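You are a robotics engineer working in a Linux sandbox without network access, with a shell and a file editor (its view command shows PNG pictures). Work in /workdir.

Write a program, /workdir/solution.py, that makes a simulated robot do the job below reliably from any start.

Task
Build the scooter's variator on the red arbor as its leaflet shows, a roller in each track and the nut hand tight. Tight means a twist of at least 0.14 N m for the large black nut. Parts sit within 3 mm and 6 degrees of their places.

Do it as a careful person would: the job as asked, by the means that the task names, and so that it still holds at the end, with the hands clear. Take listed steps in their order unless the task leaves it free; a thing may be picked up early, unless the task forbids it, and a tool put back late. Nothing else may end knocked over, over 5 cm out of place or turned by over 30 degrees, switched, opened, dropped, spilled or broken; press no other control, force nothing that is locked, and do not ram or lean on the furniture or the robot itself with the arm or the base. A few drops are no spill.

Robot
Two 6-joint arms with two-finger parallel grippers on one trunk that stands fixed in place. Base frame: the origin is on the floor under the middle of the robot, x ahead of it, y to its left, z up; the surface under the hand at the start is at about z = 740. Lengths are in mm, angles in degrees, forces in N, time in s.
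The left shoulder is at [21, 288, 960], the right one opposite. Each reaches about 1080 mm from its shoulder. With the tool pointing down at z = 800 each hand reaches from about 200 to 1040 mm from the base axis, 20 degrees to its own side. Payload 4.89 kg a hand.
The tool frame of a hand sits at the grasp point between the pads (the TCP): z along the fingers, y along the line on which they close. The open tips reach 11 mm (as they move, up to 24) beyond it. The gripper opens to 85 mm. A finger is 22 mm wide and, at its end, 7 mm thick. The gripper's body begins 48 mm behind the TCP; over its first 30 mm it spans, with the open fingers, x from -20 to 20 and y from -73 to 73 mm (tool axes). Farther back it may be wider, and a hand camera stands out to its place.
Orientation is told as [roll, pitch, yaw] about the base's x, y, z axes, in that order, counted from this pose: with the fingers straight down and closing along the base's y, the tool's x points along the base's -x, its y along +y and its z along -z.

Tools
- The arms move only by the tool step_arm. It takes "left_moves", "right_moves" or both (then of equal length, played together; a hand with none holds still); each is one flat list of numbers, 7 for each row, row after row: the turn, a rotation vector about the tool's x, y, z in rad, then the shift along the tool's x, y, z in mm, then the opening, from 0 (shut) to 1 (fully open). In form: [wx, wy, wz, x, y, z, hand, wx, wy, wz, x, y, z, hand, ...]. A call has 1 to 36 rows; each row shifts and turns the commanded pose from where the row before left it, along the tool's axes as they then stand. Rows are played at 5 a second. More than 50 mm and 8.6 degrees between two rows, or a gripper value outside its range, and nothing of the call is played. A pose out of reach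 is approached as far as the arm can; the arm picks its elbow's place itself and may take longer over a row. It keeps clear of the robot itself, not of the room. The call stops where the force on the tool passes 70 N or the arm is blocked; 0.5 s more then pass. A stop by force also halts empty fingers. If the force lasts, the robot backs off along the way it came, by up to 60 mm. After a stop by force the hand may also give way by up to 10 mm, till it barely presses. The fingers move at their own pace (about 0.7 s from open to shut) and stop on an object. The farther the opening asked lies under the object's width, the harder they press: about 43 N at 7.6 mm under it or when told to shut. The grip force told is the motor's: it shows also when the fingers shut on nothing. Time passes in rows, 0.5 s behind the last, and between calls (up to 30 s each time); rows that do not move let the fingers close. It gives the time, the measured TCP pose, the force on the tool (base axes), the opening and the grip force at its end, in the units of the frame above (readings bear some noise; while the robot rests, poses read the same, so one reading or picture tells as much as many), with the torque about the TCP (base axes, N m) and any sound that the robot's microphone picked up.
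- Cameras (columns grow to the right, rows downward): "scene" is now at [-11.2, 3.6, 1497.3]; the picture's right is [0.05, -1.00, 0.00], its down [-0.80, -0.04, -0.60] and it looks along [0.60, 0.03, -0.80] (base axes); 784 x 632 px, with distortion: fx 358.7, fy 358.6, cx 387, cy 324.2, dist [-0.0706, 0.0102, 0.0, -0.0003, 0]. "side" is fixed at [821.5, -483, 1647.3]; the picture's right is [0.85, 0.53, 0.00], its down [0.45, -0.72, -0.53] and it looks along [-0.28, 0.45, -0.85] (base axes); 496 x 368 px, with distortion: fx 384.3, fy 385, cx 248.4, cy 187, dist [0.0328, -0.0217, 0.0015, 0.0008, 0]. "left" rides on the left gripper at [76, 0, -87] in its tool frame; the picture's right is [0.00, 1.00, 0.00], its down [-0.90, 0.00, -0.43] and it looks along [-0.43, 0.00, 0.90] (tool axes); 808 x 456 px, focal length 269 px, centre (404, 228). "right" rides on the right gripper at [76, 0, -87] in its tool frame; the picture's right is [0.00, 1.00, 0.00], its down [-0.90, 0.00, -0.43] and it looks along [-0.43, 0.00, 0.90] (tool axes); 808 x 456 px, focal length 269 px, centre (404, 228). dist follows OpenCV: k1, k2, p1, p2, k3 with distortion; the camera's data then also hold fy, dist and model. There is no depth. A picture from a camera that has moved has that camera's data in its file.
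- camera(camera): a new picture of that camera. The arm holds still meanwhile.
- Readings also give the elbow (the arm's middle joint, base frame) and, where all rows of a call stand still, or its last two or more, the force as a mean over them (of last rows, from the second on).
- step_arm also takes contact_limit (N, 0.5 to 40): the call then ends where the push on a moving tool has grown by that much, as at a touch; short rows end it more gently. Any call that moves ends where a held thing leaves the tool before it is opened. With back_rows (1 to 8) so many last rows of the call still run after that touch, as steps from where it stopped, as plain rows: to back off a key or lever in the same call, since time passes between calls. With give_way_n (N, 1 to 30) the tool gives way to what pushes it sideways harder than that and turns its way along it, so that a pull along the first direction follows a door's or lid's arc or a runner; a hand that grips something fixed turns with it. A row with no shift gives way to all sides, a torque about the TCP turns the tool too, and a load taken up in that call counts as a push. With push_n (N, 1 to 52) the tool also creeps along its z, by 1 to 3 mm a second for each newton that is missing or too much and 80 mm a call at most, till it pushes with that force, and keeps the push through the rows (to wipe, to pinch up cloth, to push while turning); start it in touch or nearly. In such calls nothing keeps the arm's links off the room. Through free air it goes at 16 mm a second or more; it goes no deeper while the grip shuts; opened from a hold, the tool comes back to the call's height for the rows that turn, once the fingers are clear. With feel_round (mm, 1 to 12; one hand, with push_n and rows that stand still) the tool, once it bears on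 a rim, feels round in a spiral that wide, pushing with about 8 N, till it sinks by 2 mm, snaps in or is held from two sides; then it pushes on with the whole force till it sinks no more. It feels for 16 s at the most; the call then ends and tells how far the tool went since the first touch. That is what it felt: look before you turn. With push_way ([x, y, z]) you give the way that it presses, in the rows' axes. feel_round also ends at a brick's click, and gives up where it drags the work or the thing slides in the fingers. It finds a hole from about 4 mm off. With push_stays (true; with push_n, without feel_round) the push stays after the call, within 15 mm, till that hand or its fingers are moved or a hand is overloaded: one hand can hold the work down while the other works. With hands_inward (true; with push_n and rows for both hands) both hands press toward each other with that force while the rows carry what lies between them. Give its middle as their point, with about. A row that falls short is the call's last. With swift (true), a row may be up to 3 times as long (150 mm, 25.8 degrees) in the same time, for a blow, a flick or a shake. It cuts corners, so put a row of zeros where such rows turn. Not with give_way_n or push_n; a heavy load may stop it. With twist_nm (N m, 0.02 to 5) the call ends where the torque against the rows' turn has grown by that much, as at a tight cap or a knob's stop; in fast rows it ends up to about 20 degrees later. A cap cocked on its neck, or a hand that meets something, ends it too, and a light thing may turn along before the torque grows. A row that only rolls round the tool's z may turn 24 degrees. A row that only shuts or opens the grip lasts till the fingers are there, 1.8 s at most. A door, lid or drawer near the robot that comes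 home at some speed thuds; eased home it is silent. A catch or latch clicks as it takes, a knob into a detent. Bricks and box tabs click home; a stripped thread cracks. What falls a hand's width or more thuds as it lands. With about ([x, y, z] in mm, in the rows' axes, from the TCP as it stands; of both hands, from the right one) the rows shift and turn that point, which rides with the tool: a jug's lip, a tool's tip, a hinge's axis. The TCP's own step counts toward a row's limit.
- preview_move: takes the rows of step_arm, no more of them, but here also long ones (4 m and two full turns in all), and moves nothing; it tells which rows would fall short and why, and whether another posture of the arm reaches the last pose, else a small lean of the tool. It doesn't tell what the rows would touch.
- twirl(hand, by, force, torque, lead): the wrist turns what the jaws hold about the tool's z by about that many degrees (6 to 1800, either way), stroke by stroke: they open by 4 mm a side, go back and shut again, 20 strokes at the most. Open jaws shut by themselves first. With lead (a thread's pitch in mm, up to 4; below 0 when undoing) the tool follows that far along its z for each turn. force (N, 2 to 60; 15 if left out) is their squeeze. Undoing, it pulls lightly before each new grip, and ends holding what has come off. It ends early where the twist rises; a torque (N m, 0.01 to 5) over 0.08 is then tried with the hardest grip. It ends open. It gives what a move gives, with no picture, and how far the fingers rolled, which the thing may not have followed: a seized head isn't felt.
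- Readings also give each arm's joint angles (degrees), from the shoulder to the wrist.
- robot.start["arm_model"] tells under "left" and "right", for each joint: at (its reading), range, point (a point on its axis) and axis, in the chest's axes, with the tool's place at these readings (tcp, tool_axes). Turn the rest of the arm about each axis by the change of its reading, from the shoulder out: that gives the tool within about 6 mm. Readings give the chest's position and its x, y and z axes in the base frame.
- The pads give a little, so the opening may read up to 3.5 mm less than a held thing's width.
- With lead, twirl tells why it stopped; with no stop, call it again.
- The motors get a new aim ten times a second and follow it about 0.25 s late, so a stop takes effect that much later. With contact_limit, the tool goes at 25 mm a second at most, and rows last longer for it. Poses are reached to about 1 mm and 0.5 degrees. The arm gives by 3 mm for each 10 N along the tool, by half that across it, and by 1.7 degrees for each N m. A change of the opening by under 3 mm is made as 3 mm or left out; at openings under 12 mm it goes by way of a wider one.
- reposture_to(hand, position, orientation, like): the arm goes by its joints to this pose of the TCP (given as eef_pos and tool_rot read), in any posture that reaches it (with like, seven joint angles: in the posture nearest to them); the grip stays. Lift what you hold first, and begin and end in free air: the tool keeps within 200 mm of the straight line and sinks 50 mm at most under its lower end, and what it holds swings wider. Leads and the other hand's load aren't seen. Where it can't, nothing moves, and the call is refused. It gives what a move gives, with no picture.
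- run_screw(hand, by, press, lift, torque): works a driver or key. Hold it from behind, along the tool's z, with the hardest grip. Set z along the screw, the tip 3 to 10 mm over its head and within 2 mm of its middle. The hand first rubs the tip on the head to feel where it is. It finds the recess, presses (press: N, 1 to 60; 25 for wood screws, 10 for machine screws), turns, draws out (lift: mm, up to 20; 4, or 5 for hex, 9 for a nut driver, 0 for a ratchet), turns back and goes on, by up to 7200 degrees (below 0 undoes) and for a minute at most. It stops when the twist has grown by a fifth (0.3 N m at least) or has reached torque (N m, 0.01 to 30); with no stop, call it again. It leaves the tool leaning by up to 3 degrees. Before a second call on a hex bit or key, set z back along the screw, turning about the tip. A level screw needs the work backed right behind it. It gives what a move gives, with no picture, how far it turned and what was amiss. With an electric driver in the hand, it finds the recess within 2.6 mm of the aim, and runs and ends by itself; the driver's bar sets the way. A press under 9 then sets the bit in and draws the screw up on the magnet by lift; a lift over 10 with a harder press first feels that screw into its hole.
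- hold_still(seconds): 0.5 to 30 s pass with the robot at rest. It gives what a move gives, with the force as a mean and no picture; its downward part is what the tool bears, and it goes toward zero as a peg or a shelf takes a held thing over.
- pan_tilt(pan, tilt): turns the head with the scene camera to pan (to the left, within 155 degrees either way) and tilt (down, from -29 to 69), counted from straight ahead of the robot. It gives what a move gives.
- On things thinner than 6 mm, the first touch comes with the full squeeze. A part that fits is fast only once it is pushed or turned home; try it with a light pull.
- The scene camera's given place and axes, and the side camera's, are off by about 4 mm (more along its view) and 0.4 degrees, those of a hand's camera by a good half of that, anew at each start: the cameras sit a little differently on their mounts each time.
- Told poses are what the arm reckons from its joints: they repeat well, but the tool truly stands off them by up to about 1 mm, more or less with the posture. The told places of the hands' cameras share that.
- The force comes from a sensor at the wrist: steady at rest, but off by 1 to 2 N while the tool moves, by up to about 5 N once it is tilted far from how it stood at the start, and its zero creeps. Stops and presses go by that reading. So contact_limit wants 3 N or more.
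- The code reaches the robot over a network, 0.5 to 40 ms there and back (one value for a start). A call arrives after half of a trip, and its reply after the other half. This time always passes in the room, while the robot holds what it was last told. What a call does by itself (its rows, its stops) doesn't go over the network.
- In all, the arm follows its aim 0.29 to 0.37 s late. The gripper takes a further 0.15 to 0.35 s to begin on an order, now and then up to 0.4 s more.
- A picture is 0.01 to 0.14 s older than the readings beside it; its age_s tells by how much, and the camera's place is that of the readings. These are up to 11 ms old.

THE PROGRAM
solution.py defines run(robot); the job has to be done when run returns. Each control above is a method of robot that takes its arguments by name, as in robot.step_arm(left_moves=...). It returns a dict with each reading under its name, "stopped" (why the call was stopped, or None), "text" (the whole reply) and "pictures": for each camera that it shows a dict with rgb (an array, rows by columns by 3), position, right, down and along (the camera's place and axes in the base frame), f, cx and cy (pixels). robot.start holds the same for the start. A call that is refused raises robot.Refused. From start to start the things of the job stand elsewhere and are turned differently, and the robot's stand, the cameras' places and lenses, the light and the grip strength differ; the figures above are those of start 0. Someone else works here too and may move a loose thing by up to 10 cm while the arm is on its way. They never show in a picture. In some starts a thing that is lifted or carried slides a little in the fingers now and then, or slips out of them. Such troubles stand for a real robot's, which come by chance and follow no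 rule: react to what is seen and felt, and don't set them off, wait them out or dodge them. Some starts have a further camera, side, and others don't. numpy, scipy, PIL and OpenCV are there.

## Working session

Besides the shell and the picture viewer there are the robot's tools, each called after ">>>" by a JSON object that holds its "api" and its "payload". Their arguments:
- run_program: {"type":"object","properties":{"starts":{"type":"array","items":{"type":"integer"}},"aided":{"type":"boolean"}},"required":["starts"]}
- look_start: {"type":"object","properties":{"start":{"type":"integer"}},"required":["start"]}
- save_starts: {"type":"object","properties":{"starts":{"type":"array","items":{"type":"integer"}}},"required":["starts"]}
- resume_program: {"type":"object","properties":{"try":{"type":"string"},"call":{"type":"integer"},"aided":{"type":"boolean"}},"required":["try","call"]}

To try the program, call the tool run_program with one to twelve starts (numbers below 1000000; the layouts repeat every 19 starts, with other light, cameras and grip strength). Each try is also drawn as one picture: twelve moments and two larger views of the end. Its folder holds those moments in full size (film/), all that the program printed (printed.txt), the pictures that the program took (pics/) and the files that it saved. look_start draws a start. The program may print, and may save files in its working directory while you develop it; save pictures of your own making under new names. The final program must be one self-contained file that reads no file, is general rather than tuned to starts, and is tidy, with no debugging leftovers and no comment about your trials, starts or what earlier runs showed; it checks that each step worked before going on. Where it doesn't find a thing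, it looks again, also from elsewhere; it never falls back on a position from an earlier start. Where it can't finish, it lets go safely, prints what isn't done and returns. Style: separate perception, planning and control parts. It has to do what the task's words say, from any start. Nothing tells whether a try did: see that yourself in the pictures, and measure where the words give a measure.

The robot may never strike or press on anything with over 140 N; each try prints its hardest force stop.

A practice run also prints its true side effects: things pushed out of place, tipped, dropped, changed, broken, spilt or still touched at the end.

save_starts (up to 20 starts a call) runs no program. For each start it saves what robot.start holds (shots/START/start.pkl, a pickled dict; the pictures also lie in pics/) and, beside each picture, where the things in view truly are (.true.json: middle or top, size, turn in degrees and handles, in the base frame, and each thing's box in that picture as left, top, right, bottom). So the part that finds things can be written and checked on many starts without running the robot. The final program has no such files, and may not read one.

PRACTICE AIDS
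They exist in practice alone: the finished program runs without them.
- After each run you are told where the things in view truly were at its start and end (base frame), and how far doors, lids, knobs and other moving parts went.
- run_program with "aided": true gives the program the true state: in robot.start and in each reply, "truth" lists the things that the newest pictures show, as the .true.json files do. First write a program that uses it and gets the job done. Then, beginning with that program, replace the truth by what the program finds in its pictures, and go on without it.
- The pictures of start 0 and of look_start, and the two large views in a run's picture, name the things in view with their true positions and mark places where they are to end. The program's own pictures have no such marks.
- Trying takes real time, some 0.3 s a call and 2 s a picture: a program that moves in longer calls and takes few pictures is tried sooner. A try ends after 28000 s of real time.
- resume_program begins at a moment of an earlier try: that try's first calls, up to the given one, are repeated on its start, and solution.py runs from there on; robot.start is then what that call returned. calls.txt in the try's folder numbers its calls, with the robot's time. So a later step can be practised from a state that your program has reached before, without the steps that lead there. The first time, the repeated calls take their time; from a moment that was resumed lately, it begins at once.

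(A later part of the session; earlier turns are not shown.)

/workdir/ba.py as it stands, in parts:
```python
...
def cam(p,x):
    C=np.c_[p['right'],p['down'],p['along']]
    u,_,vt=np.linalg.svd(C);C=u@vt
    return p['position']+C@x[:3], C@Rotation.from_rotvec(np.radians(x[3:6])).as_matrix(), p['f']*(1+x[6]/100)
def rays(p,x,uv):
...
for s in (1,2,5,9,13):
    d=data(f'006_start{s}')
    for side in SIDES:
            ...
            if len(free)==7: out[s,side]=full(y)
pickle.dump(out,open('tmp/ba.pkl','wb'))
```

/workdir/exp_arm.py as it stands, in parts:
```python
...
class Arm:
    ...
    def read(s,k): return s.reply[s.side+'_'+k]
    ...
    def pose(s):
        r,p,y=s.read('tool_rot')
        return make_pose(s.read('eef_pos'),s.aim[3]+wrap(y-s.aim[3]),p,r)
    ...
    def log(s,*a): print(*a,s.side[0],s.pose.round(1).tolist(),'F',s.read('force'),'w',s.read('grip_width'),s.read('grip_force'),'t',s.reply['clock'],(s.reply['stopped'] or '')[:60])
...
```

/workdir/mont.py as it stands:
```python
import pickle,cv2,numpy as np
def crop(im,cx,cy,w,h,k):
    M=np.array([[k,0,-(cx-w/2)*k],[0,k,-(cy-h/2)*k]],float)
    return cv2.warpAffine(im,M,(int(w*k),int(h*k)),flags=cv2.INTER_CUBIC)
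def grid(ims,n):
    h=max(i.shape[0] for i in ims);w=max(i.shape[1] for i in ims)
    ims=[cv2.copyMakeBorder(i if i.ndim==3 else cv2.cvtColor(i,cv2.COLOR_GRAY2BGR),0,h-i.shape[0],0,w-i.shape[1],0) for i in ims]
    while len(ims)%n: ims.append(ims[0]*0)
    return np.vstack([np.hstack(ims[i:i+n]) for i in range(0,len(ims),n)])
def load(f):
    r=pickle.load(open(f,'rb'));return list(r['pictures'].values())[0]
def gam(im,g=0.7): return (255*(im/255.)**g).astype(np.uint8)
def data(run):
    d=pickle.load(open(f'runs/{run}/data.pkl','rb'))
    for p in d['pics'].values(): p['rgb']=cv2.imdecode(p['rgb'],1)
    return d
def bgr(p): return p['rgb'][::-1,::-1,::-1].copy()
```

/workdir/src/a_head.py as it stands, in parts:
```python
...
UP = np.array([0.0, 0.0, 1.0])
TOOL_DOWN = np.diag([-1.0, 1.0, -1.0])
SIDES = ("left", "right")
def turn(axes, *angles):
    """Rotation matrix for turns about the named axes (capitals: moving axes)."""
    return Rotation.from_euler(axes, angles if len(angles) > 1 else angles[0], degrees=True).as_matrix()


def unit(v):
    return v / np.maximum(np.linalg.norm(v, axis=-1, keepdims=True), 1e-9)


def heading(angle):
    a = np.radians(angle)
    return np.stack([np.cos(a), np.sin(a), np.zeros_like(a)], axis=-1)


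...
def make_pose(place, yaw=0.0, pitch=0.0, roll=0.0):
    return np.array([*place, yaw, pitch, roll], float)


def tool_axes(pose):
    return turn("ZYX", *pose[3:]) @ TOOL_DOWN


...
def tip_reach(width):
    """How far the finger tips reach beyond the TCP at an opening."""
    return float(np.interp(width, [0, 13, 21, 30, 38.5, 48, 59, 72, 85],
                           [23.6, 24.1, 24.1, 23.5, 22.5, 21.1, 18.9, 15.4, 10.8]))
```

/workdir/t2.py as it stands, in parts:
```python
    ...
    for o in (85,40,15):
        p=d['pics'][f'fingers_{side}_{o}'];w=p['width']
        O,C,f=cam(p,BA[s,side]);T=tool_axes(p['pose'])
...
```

View /workdir/tmp/a.png

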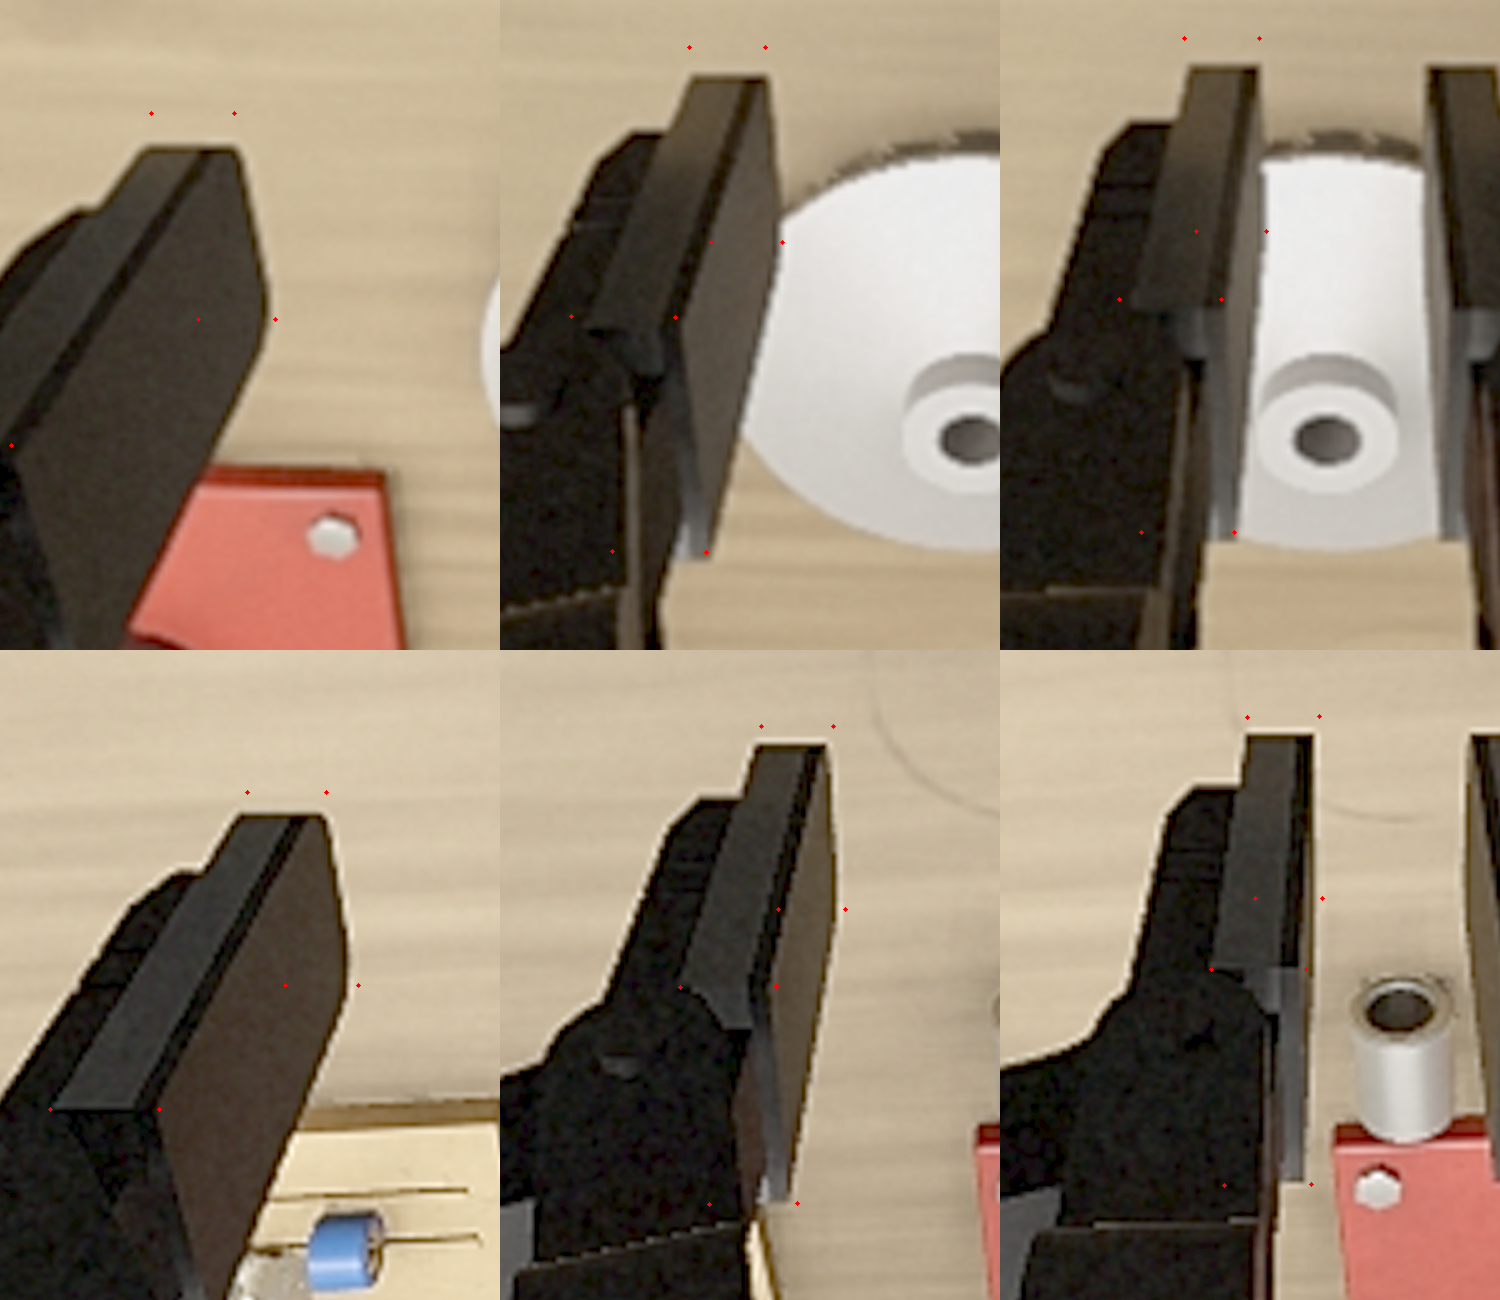

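```bash
cd /workdir; cat > src/b_views.py <<'EOF'

def box_corners(xs, ys, zs):
    return np.array(list(product(xs, ys, zs)), float)


def gripper_boxes(width):
    """The gripper as boxes in the tool frame: pads, their holders, knuckles, body."""
    inner, tip = width / 2, tip_reach(width)
    outer = 48 + 0.3 * width
    boxes = []
    for s in (-1, 1):
        boxes.append(((-11, 11), (s * inner, s * (inner + 7.5)), (tip - 38, tip)))
        boxes.append(((-14, 14), (s * (inner + 1), s * (inner + 24)), (tip - 62, tip - 30)))
        boxes.append(((-20, 20), (s * min(inner + 1, 22), s * outer), (-80, tip - 50)))
    boxes.append(((-22, 22), (-38, 38), (-80, -58)))
    return boxes


# =============================================================================
# Perception: pictures
# =============================================================================

class View:
    """A picture of a hand camera, with the pose and opening of that hand."""

    def __init__(self, picture, pose, width, mount=np.zeros(6)):
        self.rgb = picture["rgb"].astype(np.float32)
        self.focal = picture["f"]
        self.centre = np.array([picture["cx"], picture["cy"]]) - 0.5
        self.size = np.array(self.rgb.shape[1::-1])
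        self.pose, self.width = pose, width
        self.told_place = np.array(picture["position"], float)
        self.told_axes = Rotation.from_matrix(
            np.column_stack([picture[k] for k in ("right", "down", "along")])).as_matrix()
        self.remount(mount)
        self.hidden = self.gripper_mask()
        self._slopes = None

    def remount(self, mount):
        """Corrects the told camera by a shift and a turn in its own axes."""
        self.place = self.told_place + self.told_axes @ mount[:3]
        self.axes = self.told_axes @ Rotation.from_rotvec(mount[3:], degrees=True).as_matrix()

    def pixels(self, points):
        q = (points - self.place) @ self.axes
        return q[..., :2] / np.maximum(q[..., 2:], 5.0) * self.focal + self.centre

    def on_level(self, pixels, z):
        """Where the rays through these pixels meet the height z."""
        flat = (np.asarray(pixels, float) - self.centre) / self.focal
        ray = flat @ self.axes[:, :2].T + self.axes[:, 2]
        return self.place + ray * ((z - self.place[2]) / ray[..., 2:])

    def scale(self, point):
        """Pixels per mm at a point."""
        return self.focal / max((point - self.place) @ self.axes[:, 2], 5.0)

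    def gripper_mask(self):
        mask = np.zeros(self.rgb.shape[:2], np.uint8)
        for box in gripper_boxes(self.width):
            corners = self.pixels(self.pose[:3] + box_corners(*box) @ tool_axes(self.pose).T)
            cv2.fillConvexPoly(mask, cv2.convexHull(corners.round().astype(np.int32)), 1)
        return cv2.dilate(mask, np.ones((5, 5), np.uint8)).astype(bool)

    def shows(self, pixels):
        """Which pixels lie in the picture and beside the gripper."""
        inside = np.all((pixels > 3) & (pixels < self.size - 4), axis=-1)
        spot = np.clip(pixels, 0, self.size - 1).round().astype(int)
        return inside & ~self.hidden[spot[..., 1], spot[..., 0]]

    def colours(self, pixels, image=None):
        image = self.rgb if image is None else image
        grid = pixels.astype(np.float32).reshape(len(pixels), -1, 2)
        values = cv2.remap(image, grid, None, cv2.INTER_LINEAR, borderMode=cv2.BORDER_REPLICATE)
        return values.reshape(*pixels.shape[:-1], *image.shape[2:])

    @property
    def slopes(self):
        """How clearly each pixel lies on an edge, for twelve directions of its normal."""
        if self._slopes is None:
            tone = np.log(cv2.GaussianBlur(self.rgb, (0, 0), 0.7) + 25)
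            gx, gy = (cv2.Sobel(tone, cv2.CV_32F, *d) / 8 for d in ((1, 0), (0, 1)))
            xx, xy, yy = ((a * b).mean(axis=2) for a, b in ((gx, gx), (gx, gy), (gy, gy)))
            noise = max(2.5 * np.sqrt(np.median((xx + yy)[~self.hidden])), 0.02)
            strength = np.sqrt(xx + yy)
            ridge = strength / (cv2.dilate(strength, np.ones((3, 3), np.uint8)) + 1e-6)
            clear = strength ** 2 / (strength ** 2 + noise ** 2) * ridge ** 2 / (xx + yy + 1e-9) ** 3
            self._slopes = np.stack([
                (clear * (c * c * xx + 2 * c * s * xy + s * s * yy) ** 3).astype(np.float32)
                for c, s, _ in heading(np.arange(12) * 15.0)])
        return self._slopes


# =============================================================================
# Perception: fitting outlines to the edges in pictures
# =============================================================================

def line(a, b, step=1.5):
    """Points along a straight edge, each with its tangent."""
    a, b = np.array(a, float), np.array(b, float)
    count = max(1, int(np.linalg.norm(b - a) / step))
    points = a + (np.arange(count)[:, None] + 0.5) / count * (b - a)
    return np.hstack([points, np.tile(unit(b - a), (count, 1))])


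def loop(corners, z, step=1.5):
    return np.vstack([line([*a, z], [*b, z], step) for a, b in zip(corners, np.roll(corners, -1, axis=0))])


def circle(radius, z, step=1.5):
    angles = np.linspace(0, 360, max(16, int(6.3 * radius / step)), endpoint=False)
    return np.hstack([radius * heading(angles) + z * UP, heading(angles + 90)])


def carried(outline, axes, place=0.0):
    return np.hstack([outline[:, :3] @ axes.T + place, outline[:, 3:] @ axes.T])


def in_picture(view, outline):
    """The pixels of an outline, and its normals there."""
    pixels = view.pixels(outline[:, :3])
    along = unit(view.pixels(outline[:, :3] + 0.2 * outline[:, 3:]) - pixels)
    return pixels, along[:, ::-1] * [1, -1]


def slope_channels(normals):
    return np.round(np.degrees(np.arctan2(normals[:, 1], normals[:, 0])) / 15).astype(int) % 12


def edge_support(view, outline):
    """For each point of an outline, how clearly the picture has an edge there (0 to 1)."""
    pixels, normals = in_picture(view, outline)
    near = pixels[:, None] + np.array([-0.6, 0, 0.6])[:, None] * normals[:, None]
    spot = np.clip(near, 0, view.size - 1).round().astype(int)
    return view.slopes[slope_channels(normals)[:, None], spot[..., 1], spot[..., 0]].max(axis=1)


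def nearest_edges(view, outline, reach):
    """Looks across an outline for the picture's edges: their pixels, normals and weights."""
    pixels, normals = in_picture(view, outline)
    steps = np.arange(-reach - 1.5, reach + 1.6, 0.5)
    across = pixels[:, None] + steps[:, None] * normals[:, None]
    along = (normals[:, ::-1] * [1, -1])[:, None]
    profile = sum(view.colours(across + k * along) for k in (-1, 0, 1)) / 3
    rise = ndimage.gaussian_filter1d(profile, 1.3, axis=1, order=1, mode="nearest")
    strength = np.linalg.norm(rise, axis=2) / (profile.mean(axis=(1, 2))[:, None] + 25)
    middle = strength[:, 1:-1]
    peaks = (middle >= strength[:, :-2]) & (middle > strength[:, 2:])
    merit = peaks * middle / (middle + 0.03) * np.exp(-0.5 * (steps[1:-1] / (0.7 * reach)) ** 2)
    best = merit.argmax(axis=1) + 1
    rows = np.arange(len(best))
    before, peak, after = (strength[rows, best + k] for k in (-1, 0, 1))
    fine = np.clip(0.5 * (before - after) / np.minimum(before - 2 * peak + after, -1e-9), -1, 1)
    weights = (merit.max(axis=1) > 0) * peak ** 2 / (peak ** 2 + 0.025 ** 2)
    return pixels + (steps[best] + 0.5 * fine)[:, None] * normals, normals, weights


def fit_outlines(tracks, start, spread, reaches=(4, 2.5, 1.5, 1.5)):
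    """Finds the parameters at which outlines lie on the edges of their pictures.

    tracks(p) lists (view, placed) for what is visible at the parameters p, where placed(q)
    gives that outline at parameters q.  spread tells how far each may stray from its start.
    """
    start, spread = np.array(start, float), np.array(spread, float)
    p = start.copy()
    for reach in reaches:
        found = [(view, placed, nearest_edges(view, placed(p), reach))
                 for view, placed in tracks(p) if len(placed(p))]
        if not found:
            break
        weights = np.concatenate([edges[2] for _, _, edges in found])

        def gaps(q):
            return np.concatenate([((view.pixels(placed(q)[:, :3]) - spots) * normals).sum(axis=1)
                                   for view, placed, (spots, normals, _) in found])

        for _ in range(4):
            gap = gaps(p)
            slope = np.column_stack([(gaps(p + 0.01 * e) - gap) / 0.01 for e in np.eye(len(p))])
            trust = weights / (1 + (gap / (0.25 * reach)) ** 2)
            p = p - np.linalg.solve(slope.T @ (trust[:, None] * slope) + np.diag(spread ** -2),
                                    slope.T @ (trust * gap) + (p - start) / spread ** 2)
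    return p

EOF
cat > dev.py <<'EOF'
import sys,glob,pickle,time
from mont import *
def use(*mods):
    src=''.join(open(f).read() for f in sorted(glob.glob('src/*.py')) if not mods or f[4] in mods)
    open('tmp/_all.py','w').write(src)
    sys.path.insert(0,'tmp'); sys.modules.pop('_all',None)
    import _all
    sys.modules['__main__'].__dict__.update({k:v for k,v in vars(_all).items() if not k.startswith('__')})
    return _all
def draw(view,outlines,centre,w=120,h=None,k=4,text=None,g=0.7):
    h=h or w
    c=view.pixels(np.array(centre,float)) if len(centre)==3 else np.array(centre,float)
    im=gam(crop(view.rgb[...,::-1].astype(np.uint8).copy(),c[0],c[1],w,h,k),g)
    for o,col in zip(outlines,[(0,0,255),(0,255,0),(255,0,255),(255,255,0)]*9):
        for q in view.pixels(o[:,:3]):
            cv2.circle(im,tuple(((q-c+[w/2,h/2])*k*4).round().astype(int)),3,col,-1,cv2.LINE_AA,2)
    im=im[::-1,::-1].copy()
    if text: cv2.putText(im,text,(4,14),0,0.45,(0,255,255),1)
    return im
EOF
cat > t3.py <<'EOF'
from dev import *
use('a','b')
BA=pickle.load(open('tmp/ba.pkl','rb'))
def pad(w,m):
    # m: dy_in, dy_out, tip z of near edge, x of near edge, z of inner tip edge, slope, far x
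    i=w/2+m[0];o=w/2+m[1];t=tip_reach(w)
    L=[]
    for s in (-1,1):
        L+=[line([11,s*(i+1),t+m[2]],[11,s*(o-1),t+m[2]],0.6)[:8],
            line([11,s*o,t-5],[11,s*o,t-13],1)[:7],
            line([8,s*i,t+m[3]],[-6,s*i,t+m[3]],1)[:13],
            line([m[4],s*i,t-6],[m[4],s*i,t-34],1.5)[:18]]
    return np.vstack(L)
res={};ims=[]
for s in (1,2,5,9,13):
    d=data(f'006_start{s}')
    for side in SIDES:
        vs=[View(p,p['pose'],p['width'],BA[s,side][:6]) for n,p in d['pics'].items() if n.startswith('fingers_'+side) or n in ('arbor_%s_0'%side,'arbor_%s_1'%side)]
        def tracks(p): return [(v,lambda q,v=v:carried(pad(v.width,q[3:]),tool_axes(v.pose),v.pose[:3]+tool_axes(v.pose)@q[:3])) for v in vs]
        p=fit_outlines(tracks,[0,0,0,0.2,7,-3,-1,-11],[2,2,2,1,1,.01,1,.01],(5,3,2,1.5))
        print(s,side,p.round(2),[round(float(edge_support(v,f(p)).mean()),2) for v,f in tracks(p)],[v.width for v in vs[:3]])
        if s in (1,13):
            v,f=tracks(p)[0];ims.append(draw(v,[f(p)],[300,300],100,110,3.9))
            v,f=tracks(p)[1];ims.append(draw(v,[f(p)],[355,290],100,110,3.9))
cv2.imwrite('tmp/a.png',grid(ims,4))
EOF
python3 t3.py
```

```text
Traceback (most recent call last):
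  File "/workdir/t3.py", line 20, in <module>
    p=fit_outlines(tracks,[0,0,0,0.2,7,-3,-1,-11],[2,2,2,1,1,.01,1,.01],(5,3,2,1.5))
  File "/workdir/tmp/_all.py", line 252, in fit_outlines
    slope = np.column_stack([(gaps(p + 0.01 * e) - gap) / 0.01 for e in np.eye(len(p))])
                              ~~~~^^^^^^^^^^^^^^
  File "/workdir/tmp/_all.py", line 247, in gaps
    return np.concatenate([((view.pixels(placed(q)[:, :3]) - spots) * normals).sum(axis=1)
                             ~~~~~~~~~~~~~~~~~~~~~~~~~~~~~~^~~~~~~
ValueError: operands could not be broadcast together with shapes (90,2) (92,2) 
```

View /workdir/tmp/a.png

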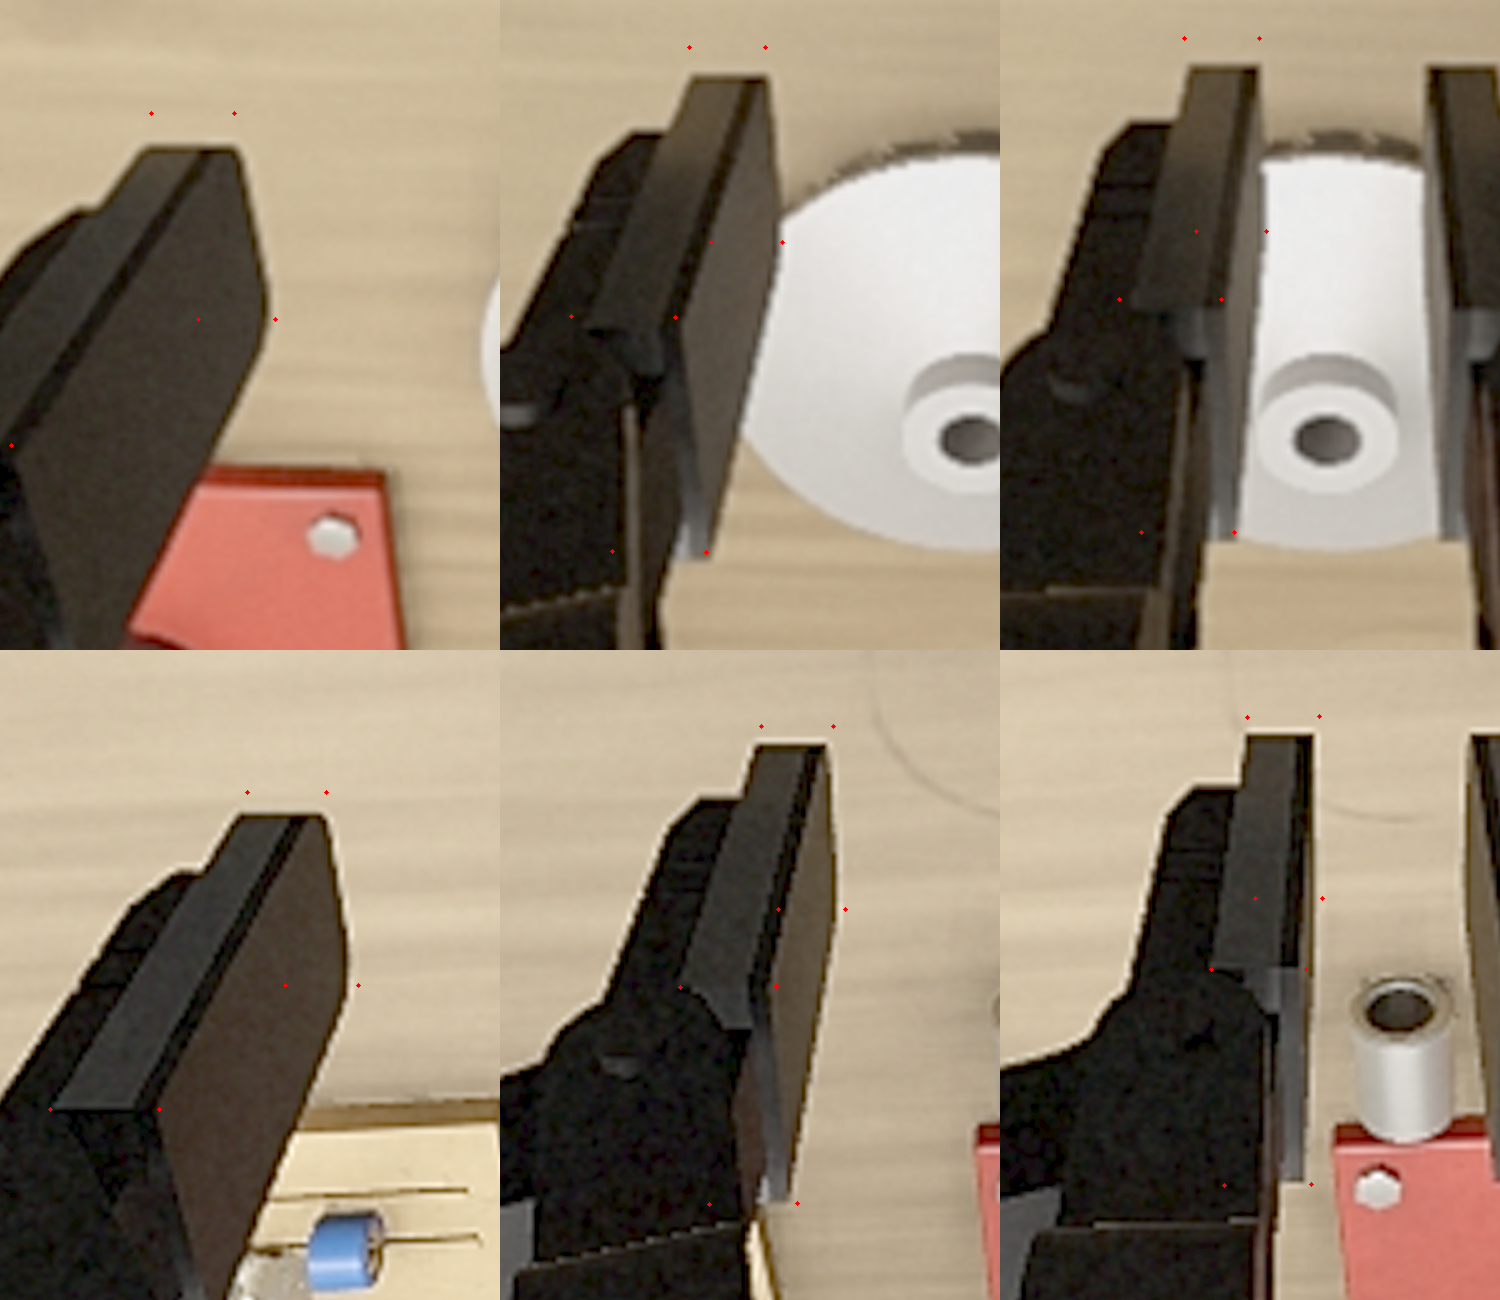

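```bash
cd /workdir; cat > t3.py <<'EOF'
from dev import *
use('a','b')
BA=pickle.load(open('tmp/ba.pkl','rb'))
def ln(a,b,n):
    a,b=np.array(a,float),np.array(b,float)
    return np.hstack([a+(np.arange(n)[:,None]+.5)/n*(b-a),np.tile(unit(b-a),(n,1))])
def ci(r,z,n):
    a=np.linspace(0,360,n,endpoint=False);return np.hstack([r*heading(a)+z*UP,heading(a+90)])
def pad(w,m):
    i=w/2+m[0];o=w/2+m[1];t=tip_reach(w)
    L=[]
    for s in (-1,1):
        L+=[ln([11,s*(i+1),t+m[2]],[11,s*(o-1),t+m[2]],8),
            ln([11,s*o,t-5],[11,s*o,t-13],6),
            ln([6,s*i,t+m[3]],[-6,s*i,t+m[3]],8),
            ln([m[4],s*i,t-6],[m[4],s*i,t-34],14)]
    return np.vstack(L)
def arb(m):
    h=m[3]
    return np.vstack([ci(m[0],m[1],30),ci(18+m[4],m[2],30)]+[ln([*(h*np.array(a)),10],[*(h*np.array(b)),10],14) for a,b in (((1,1),(1,-1)),((1,-1),(-1,-1)),((-1,-1),(-1,1)),((-1,1),(1,1)))])
ims=[]
yaws={}
for s in (1,2,5,9,13):
    d=data(f'006_start{s}')
    for side in SIDES:
        vf=[View(p,p['pose'],p['width'],BA[s,side][:6]) for n,p in d['pics'].items() if n.startswith('fingers_'+side) or n in ('arbor_%s_0'%side,'arbor_%s_1'%side)]
        va=[View(p,p['pose'],p['width'],BA[s,side][:6]) for n,p in d['pics'].items() if n.startswith('arbor_'+side)]
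        # coarse arbor
        best=(0,)
        for dx,dy,yw in product(range(-12,13,2),range(-12,13,2),range(-16,17,2)):
            o=carried(arb([5,138,34,70,0])[60:],turn('z',yw),np.r_[d['arb']+[dx,dy],740])
            sc=sum(edge_support(v,o).mean() for v in va[::3])
            if sc>best[0]: best=(sc,dx,dy,yw)
        def tracks(p):
            def f(q,v):
                v.remount(q[:6]);T=tool_axes(v.pose);return carried(pad(v.width,q[13:18]),T,v.pose[:3]+T@q[6:9])
            def g(q,v,keep):
                v.remount(q[:6]);return carried(arb(q[18:]),turn('z',q[12]),q[9:12])[keep]
            return [(v,lambda q,v=v:f(q,v)) for v in vf]+[(v,lambda q,v=v,keep=v.shows(v.pixels(g(p,v,slice(None))[:,:3])):g(q,v,keep)) for v in va]
        # note: view.pixels is evaluated after placed(q)
        p0=np.r_[BA[s,side][:6],0,0,0,d['arb']+best[1:3],740,best[3],0.2,7,-3,-1,-11,5.2,138,34,70,0]
        p=fit_outlines(tracks,p0,[3,3,3,.3,.3,.3,2,2,2,5,5,3,3,1,1,.01,1,.01,1,3,3,1,1],(5,3,2,1.5,1.5))
        print(s,side,'dmount',(p[:6]-p0[:6]).round(2),'delta',p[6:9].round(2),'arb',p[9:13].round(1),'pad',p[13:18].round(2),p[18:].round(2),'%.2f'%np.mean([edge_support(v,f(p)).mean() for v,f in tracks(p)]))
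        if s in (13,) and side=='right':
            T=tracks(p)
            v,f=T[0];ims.append(draw(v,[f(p)],[300,300],100,110,3.9))
            for i in (5,6,10): v,f=T[i];ims.append(draw(v,[f(p)],[*p[9:11],878],50,55,7.8))
            for i in (5,6,10,11): v,f=T[i];ims.append(draw(v,[f(p)],[*p[9:11],790],200,220,1.95))
cv2.imwrite('tmp/a.png',grid(ims,4))
EOF
python3 t3.py
```

```text
1 left dmount [-0.33 -0.82 -1.03 -0.13  0.03  0.14] delta [ 0.24  0.06 -1.28] arb [626.7 -60.1 738.7  -1.7] pad [  0.3    6.62  -3.     0.7  -11.  ] [  5.87 140.37  36.82  68.37   0.61] 0.70
1 right dmount [ 0.7   0.18  0.27  0.05 -0.09 -0.12] delta [-0.02  0.63 -0.83] arb [624.3 -58.4 738.1  -1.5] pad [  0.14   6.47  -3.     0.65 -11.  ] [  5.47 139.75  35.    69.83  -0.24] 0.52
2 left dmount [-0.26 -1.72  1.18 -0.12 -0.1   0.11] delta [ 0.85 -0.72  0.72] arb [618.6  18.3 737.2  -2.3] pad [  0.35   6.48  -3.     0.79 -11.  ] [  5.32 138.77  32.19  68.49   0.41] 0.60
2 right dmount [-0.02  0.34  0.7   0.07  0.02 -0.01] delta [ 0.25  0.05 -0.8 ] arb [619.8  18.8 739.   -2.3] pad [  0.23   6.43  -3.     0.81 -11.  ] [  5.85 139.02  37.53  68.29   0.51] 0.70
5 left dmount [-0.15  0.43 -0.36  0.05  0.05  0.06] delta [ 0.95 -0.17 -2.1 ] arb [634.4 -11.3 738.4  -4.6] pad [  0.14   6.42  -3.     0.43 -11.  ] [  5.83 141.3   37.16  68.65   0.57] 0.69
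5 right dmount [ 0.05 -0.46  1.28  0.02 -0.04  0.11] delta [0.43 0.07 0.52] arb [634.5 -10.3 739.2  -4.5] pad [  0.04   6.34  -3.     0.64 -11.  ] [  5.45 140.22  34.91  66.81   0.51] 0.75
9 left dmount [-0.11  0.5  -0.54  0.1   0.02  0.12] delta [ 0.61 -0.21 -1.21] arb [605.1  14.3 738.4  -5. ] pad [  0.16   6.49  -3.     0.47 -11.  ] [  5.64 140.43  37.59  68.43   0.52] 0.67
9 right dmount [ 0.9  -0.36 -1.08  0.   -0.2   0.02] delta [ 0.62  0.37 -1.15] arb [603.7  16.2 738.   -4.9] pad [  0.11   6.48  -3.     0.46 -11.  ] [  4.82 139.5   35.09  70.32  -0.15] 0.51
13 left dmount [-0.21  0.13  1.17  0.08  0.02  0.03] delta [-0.98 -0.51  0.99] arb [627.4 -38.6 739.9   4. ] pad [  0.21   6.63  -3.     0.51 -11.  ] [  5.22 141.04  35.72  66.86   0.44] 0.75
13 right dmount [ 0.2   0.22  1.75  0.08 -0.04  0.05] delta [-1.18 -0.4   1.89] arb [627.7 -38.8 740.4   3.9] pad [  0.16   6.66  -3.     0.44 -11.  ] [  5.18 140.14  35.51  66.59   0.4 ] 0.76
```

View /workdir/tmp/a.png

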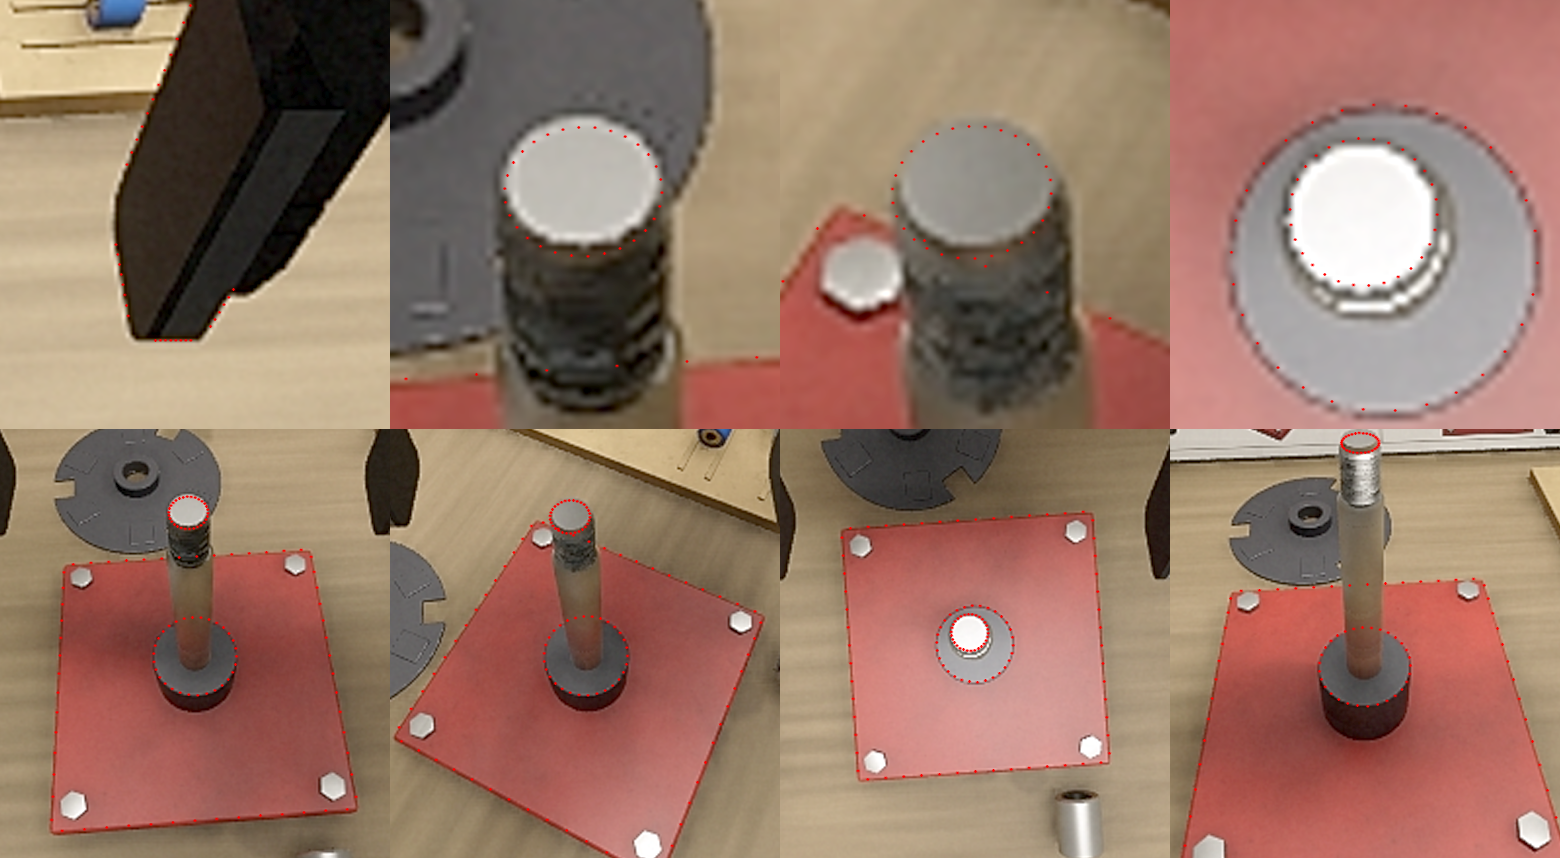

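```bash
cd /workdir; sed -i 's/5.2,138,34,70,0\]/5.2,141.5,35.6,66.7,0.4]/; s/arb(\[5,138,34,70,0\])/arb([5,138,34,66.7,0])/; s/0.2,7,-3,-1,-11/0.2,6.5,-3,0.5,-11/; s/(5,3,2,1.5,1.5)/(4,3,2,2,1.5,1.5)/' t3.py; python3 t3.py
```

```text
1 left dmount [-0.52  0.42  0.    0.27  0.1   0.07] delta [-0.68  0.06 -0.38] arb [626.5 -60.1 739.9  -1.7] pad [  0.28   6.62  -3.     0.69 -11.  ] [  4.98 143.38  35.71  67.05   0.58] 0.77
1 right dmount [ 0.09  0.48  1.33  0.21  0.01 -0.09] delta [-0.4   0.22  0.04] arb [625.9 -60.  739.6  -1.7] pad [  0.12   6.42  -3.     0.84 -11.  ] [  4.98 142.51  35.63  66.68   0.48] 0.77
2 left dmount [ 0.3   0.05  1.6   0.16 -0.08  0.07] delta [-0.5  -0.09  0.66] arb [619.6  19.7 739.2  -2.4] pad [  0.34   6.49  -3.     0.88 -11.  ] [  5.01 142.41  35.17  66.8    0.48] 0.73
2 right dmount [-0.1   0.66  1.72  0.2   0.06  0.01] delta [-0.21  0.03  0.02] arb [619.8  18.7 741.6  -2.2] pad [  0.21   6.39  -3.     0.97 -11.  ] [  4.99 141.61  35.03  66.59   0.45] 0.76
5 left dmount [ 0.17  0.49  1.97  0.18 -0.01  0.1 ] delta [ 0.22 -0.02 -0.07] arb [634.6 -11.2 740.1  -4.6] pad [  0.1    6.34  -3.     0.6  -11.  ] [  4.97 142.44  35.43  66.74   0.46] 0.76
5 right dmount [-0.02  0.04  1.04  0.11 -0.01  0.13] delta [0.26 0.03 0.15] arb [634.5 -10.2 739.2  -4.6] pad [  0.03   6.32  -3.     0.75 -11.  ] [  4.96 141.93  35.13  66.79   0.5 ] 0.76
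9 left dmount [-0.03  0.53  1.34  0.15 -0.01  0.11] delta [-0.05 -0.18  0.28] arb [605.3  14.3 740.7  -5. ] pad [  0.15   6.44  -3.     0.8  -11.  ] [  4.99 141.7   35.3   66.7    0.4 ] 0.77
9 right dmount [ 0.05 -0.09  1.05  0.06 -0.06  0.02] delta [-0.36 -0.19  0.59] arb [605.4  14.4 740.9  -5.1] pad [  0.09   6.45  -3.     0.64 -11.  ] [  4.96 141.62  35.5   66.5    0.38] 0.76
13 left dmount [-0.24  0.29  0.29  0.21  0.15  0.04] delta [-0.56 -0.29  0.27] arb [626.9 -38.2 739.1   4. ] pad [  0.21   6.62  -3.     0.61 -11.  ] [  4.99 143.35  36.    67.02   0.52] 0.78
13 right dmount [0.07 0.34 0.9  0.17 0.05 0.07] delta [-0.77 -0.33  1.14] arb [627.3 -38.6 740.2   3.9] pad [  0.16   6.65  -3.     0.54 -11.  ] [  4.97 142.26  35.58  66.71   0.48] 0.78
```

View /workdir/tmp/a.png

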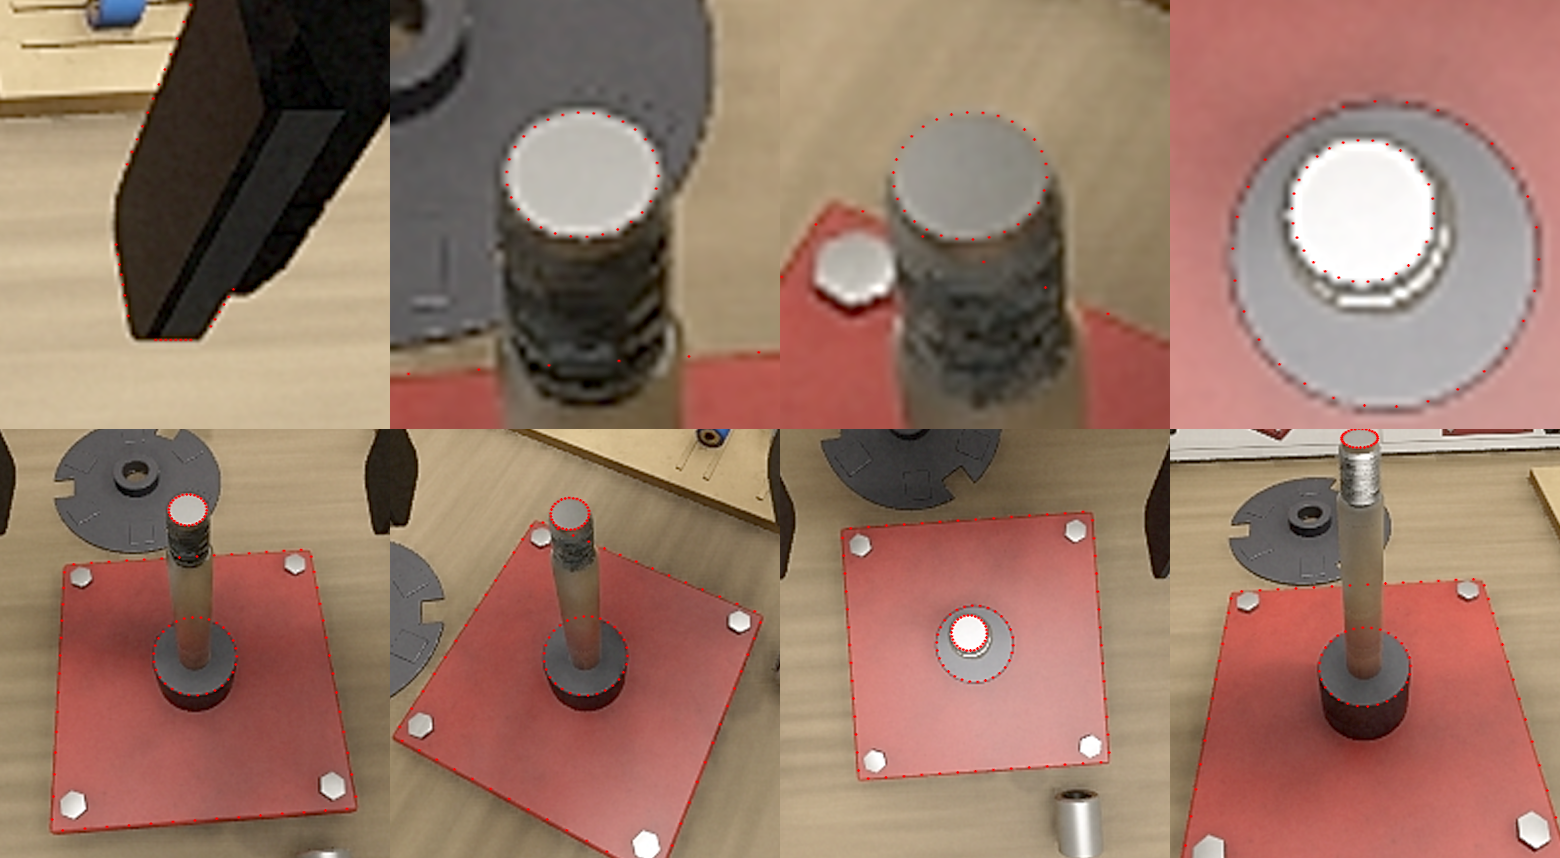

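```bash
cd /workdir
cat > t4.py <<'EOF'
from dev import *
use('a','b')
exec(open('t3.py').read().split('BA=')[1].split('\n',1)[1].split('def arb')[0])
import os
def view(n,mount=np.zeros(6)):
    p=load('runs/003_start0/'+n+'.pkl');left=n.split('_')[0] not in ('roller','shim','washer')
    a=np.radians(25.46);N=np.c_[[0,1,0],[-np.cos(a),0,-np.sin(a)],[-np.sin(a),0,np.cos(a)]]
    T=np.c_[p['right'],p['down'],p['along']]@N.T
    e=Rotation.from_matrix(T@TOOL_DOWN).as_euler('ZYX',degrees=True)
    return View(p,make_pose(p['position']-T@([75.6,-0.8,-86.7] if left else [74.8,0.4,-87.1]),*e),85.1,mount)
def calib(ns):
    vs=[view(n) for n in ns]
    def f(q,v):
        v.remount(q);T=tool_axes(v.pose);return carried(pad(85.1,[.17,6.5,-3,.7,-11]),T,v.pose[:3])
    return fit_outlines(lambda p:[(v,lambda q,v=v:f(q,v)) for v in vs],np.zeros(6),[3,3,3,.05,.05,.05],(12,8,4,2,1.5))
ML=calib(['cup_0_0','cup_25_0','plate_0_0','slide_0_0']);MR=calib(['roller_0_0','washer_0_0','roller_25_0'])
print(ML.round(2),MR.round(2))
ims=[]
def fit(name,ns,model,p0,sp,M,w,show=(0,1,2),reaches=(3,2,1.5,1.5)):
    vs=[view(n,M) for n in ns]
    f=lambda q:carried(model(*q[3:]),turn('z',q[2]),[q[0],q[1],740])
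    p=fit_outlines(lambda p:[(v,f) for v in vs],p0,sp,reaches)
    print(name,p.round(2),[round(float(edge_support(v,f(p)).mean()),2) for v in vs])
    for i in show: ims.append(draw(vs[i],[f(p)],[p[0],p[1],755],w,w,390/w))
def lp(c,z,n): return np.vstack([ln([*a,z],[*b,z],n) for a,b in zip(c,np.roll(c,-1,0))])
def rep(o,angs): return np.vstack([carried(o,turn('z',a)) for a in angs])
if __name__=='__main__':
  fit('face',['face_25_0','face_-15_0','face_-40_0'],lambda a,b,c,d,e:np.vstack([ci(a,b,40),ci(c,b,30),ci(d,e,60)]),[429,74,0,15,34,7.6,56,13],[2,2,.01,1,1,1,1,4],ML,220,(1,),(6,4,2,1.5))
  def cup(ro,ri,zr,rb,zh,wi,wo,zw,r0,r1,zt):
    return np.vstack([ci(ro,zr,60),ci(ri,zr,60),ci(rb,zh,30),rep(np.vstack([ln([24,s*y,zw],[48,s*y,zw],8) for s in (-1,1) for y in (wi,wo)]),range(0,360,60)),rep(lp([[r0,-1],[r1,-1],[r1,1],[r0,1]],zt,3),(30,150,270))])
  fit('cup',['cup_25_0','cup_0_0','cup_-30_0'],cup,[426,348,135,56,52.5,26,12.2,28,7.7,10,25,42,50,40],[2,2,2,1,1,3,1,3,1,1,3,2,2,2],ML,230,(0,1,2),(4,3,2,1.5,1.5))
  def plate(r,z,rh,zh,rb,w,rn):
    a=np.concatenate([np.linspace(12,108,14)+k for k in (30,150,270)])
    return np.vstack([np.hstack([r*heading(a)+z*UP,heading(a+90)]),ci(rh,zh,30),ci(rb,zh,24),rep(np.vstack([ln([50,w,z],[rn,w,z],6),ln([50,-w,z],[rn,-w,z],6),ln([rn,-w,z],[rn,w,z],6)]),(30,150,270))])
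  fit('plate',['plate_25_0','plate_0_0','plate_-30_0'],plate,[696,192,163,51,2.5,13,11.5,7.7,7,37],[2,2,2,1,1,1,1,1,1,2],ML,220,(1,))
  def slide(a,b,z,s,d): return lp([[-a,-b],[a,-b],[a,-s],[d,-s],[d,s],[a,s],[a,b],[-a,b]],z,6)
  fit('slide',['slide_25_0','slide_0_0','slide_-30_0'],slide,[584,117,85,7,9.5,17.5,2.3,0],[2,2,2,1,1,1,1,1],ML,60,(2,))
  def gear(ro,rr,a,b,z,rb):
    c=np.vstack([[r*heading(15.*k+t)[:2] for r,t in ((rr,-a),(ro,-b),(ro,b),(rr,a))] for k in range(24)])
    return np.vstack([lp(c,z,1),ci(rb,z,24)])
  fit('gear',['gear_25_0','gear_0_0','gear_-30_0'],gear,[843,303,98,28,24.5,4.5,2.2,10,7.7],[2,2,4,1,1,1,1,1,1],ML,130,(1,))
  ring=lambda a,b,z:np.vstack([ci(a,z,40),ci(b,z,30)])
  fit('shim',['shim_25_0','shim_0_0','shim_-30_0'],ring,[719,-186,0,15.5,8,21],[2,2,.01,1,1,1],MR,80,(1,))
  fit('washer',['washer_0_0','washer_-30_0'],ring,[711,-289,0,13.5,6.8,22],[2,2,.01,1,1,1],MR,80,(0,))
  fit('nut',['arbor_25_0','arbor_0_0','arbor_-30_0','arbor_-30_-60'],lambda r,rb,z:np.vstack([lp(r*heading(np.arange(6)*60.)[:,:2],z,5),ci(rb,z,20)]),[561,-31.5,30,11,6,22],[2,2,15,1,1,2],ML,50,(0,2,3))
  cv2.imwrite('tmp/a.png',grid(ims,4))
EOF
python3 t4.py
```

```text
[ 2.37  2.8  -0.93  0.    0.02  0.03] [-0.29 -2.75 -0.81  0.   -0.02 -0.04]
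face [428.33  73.45  -0.    15.04  33.55   7.26  55.87  12.95] [0.9, 0.83, 0.78]
cup [425.74 347.52 134.65  55.89  52.46  29.    12.11  26.03   8.13   9.93
  21.26  43.84  49.82  39.99] [0.73, 0.68, 0.63]
plate [695.92 192.15 163.23  50.72   2.54  13.05  11.75   7.65   6.83  37.78] [0.72, 0.74, 0.69]
slide [ 5.8418e+02  1.1737e+02  8.4720e+01  7.1800e+00  9.5500e+00  1.7430e+01
  2.3600e+00 -4.2000e-01] [0.83, 0.8, 0.74]
gear [843.12 302.5   98.07  27.78  24.81   4.79   2.54   9.79   7.53] [0.4, 0.36, 0.36]
shim [ 719.13 -186.08    0.     14.88    8.25   20.66] [0.89, 0.66, 0.65]
washer [ 711.27 -288.52    0.     13.05    6.92   21.38] [0.81, 0.64]
nut [560.89 -30.76  35.98   9.17   7.24  22.29] [0.48, 0.39, 0.44, 0.44]
```

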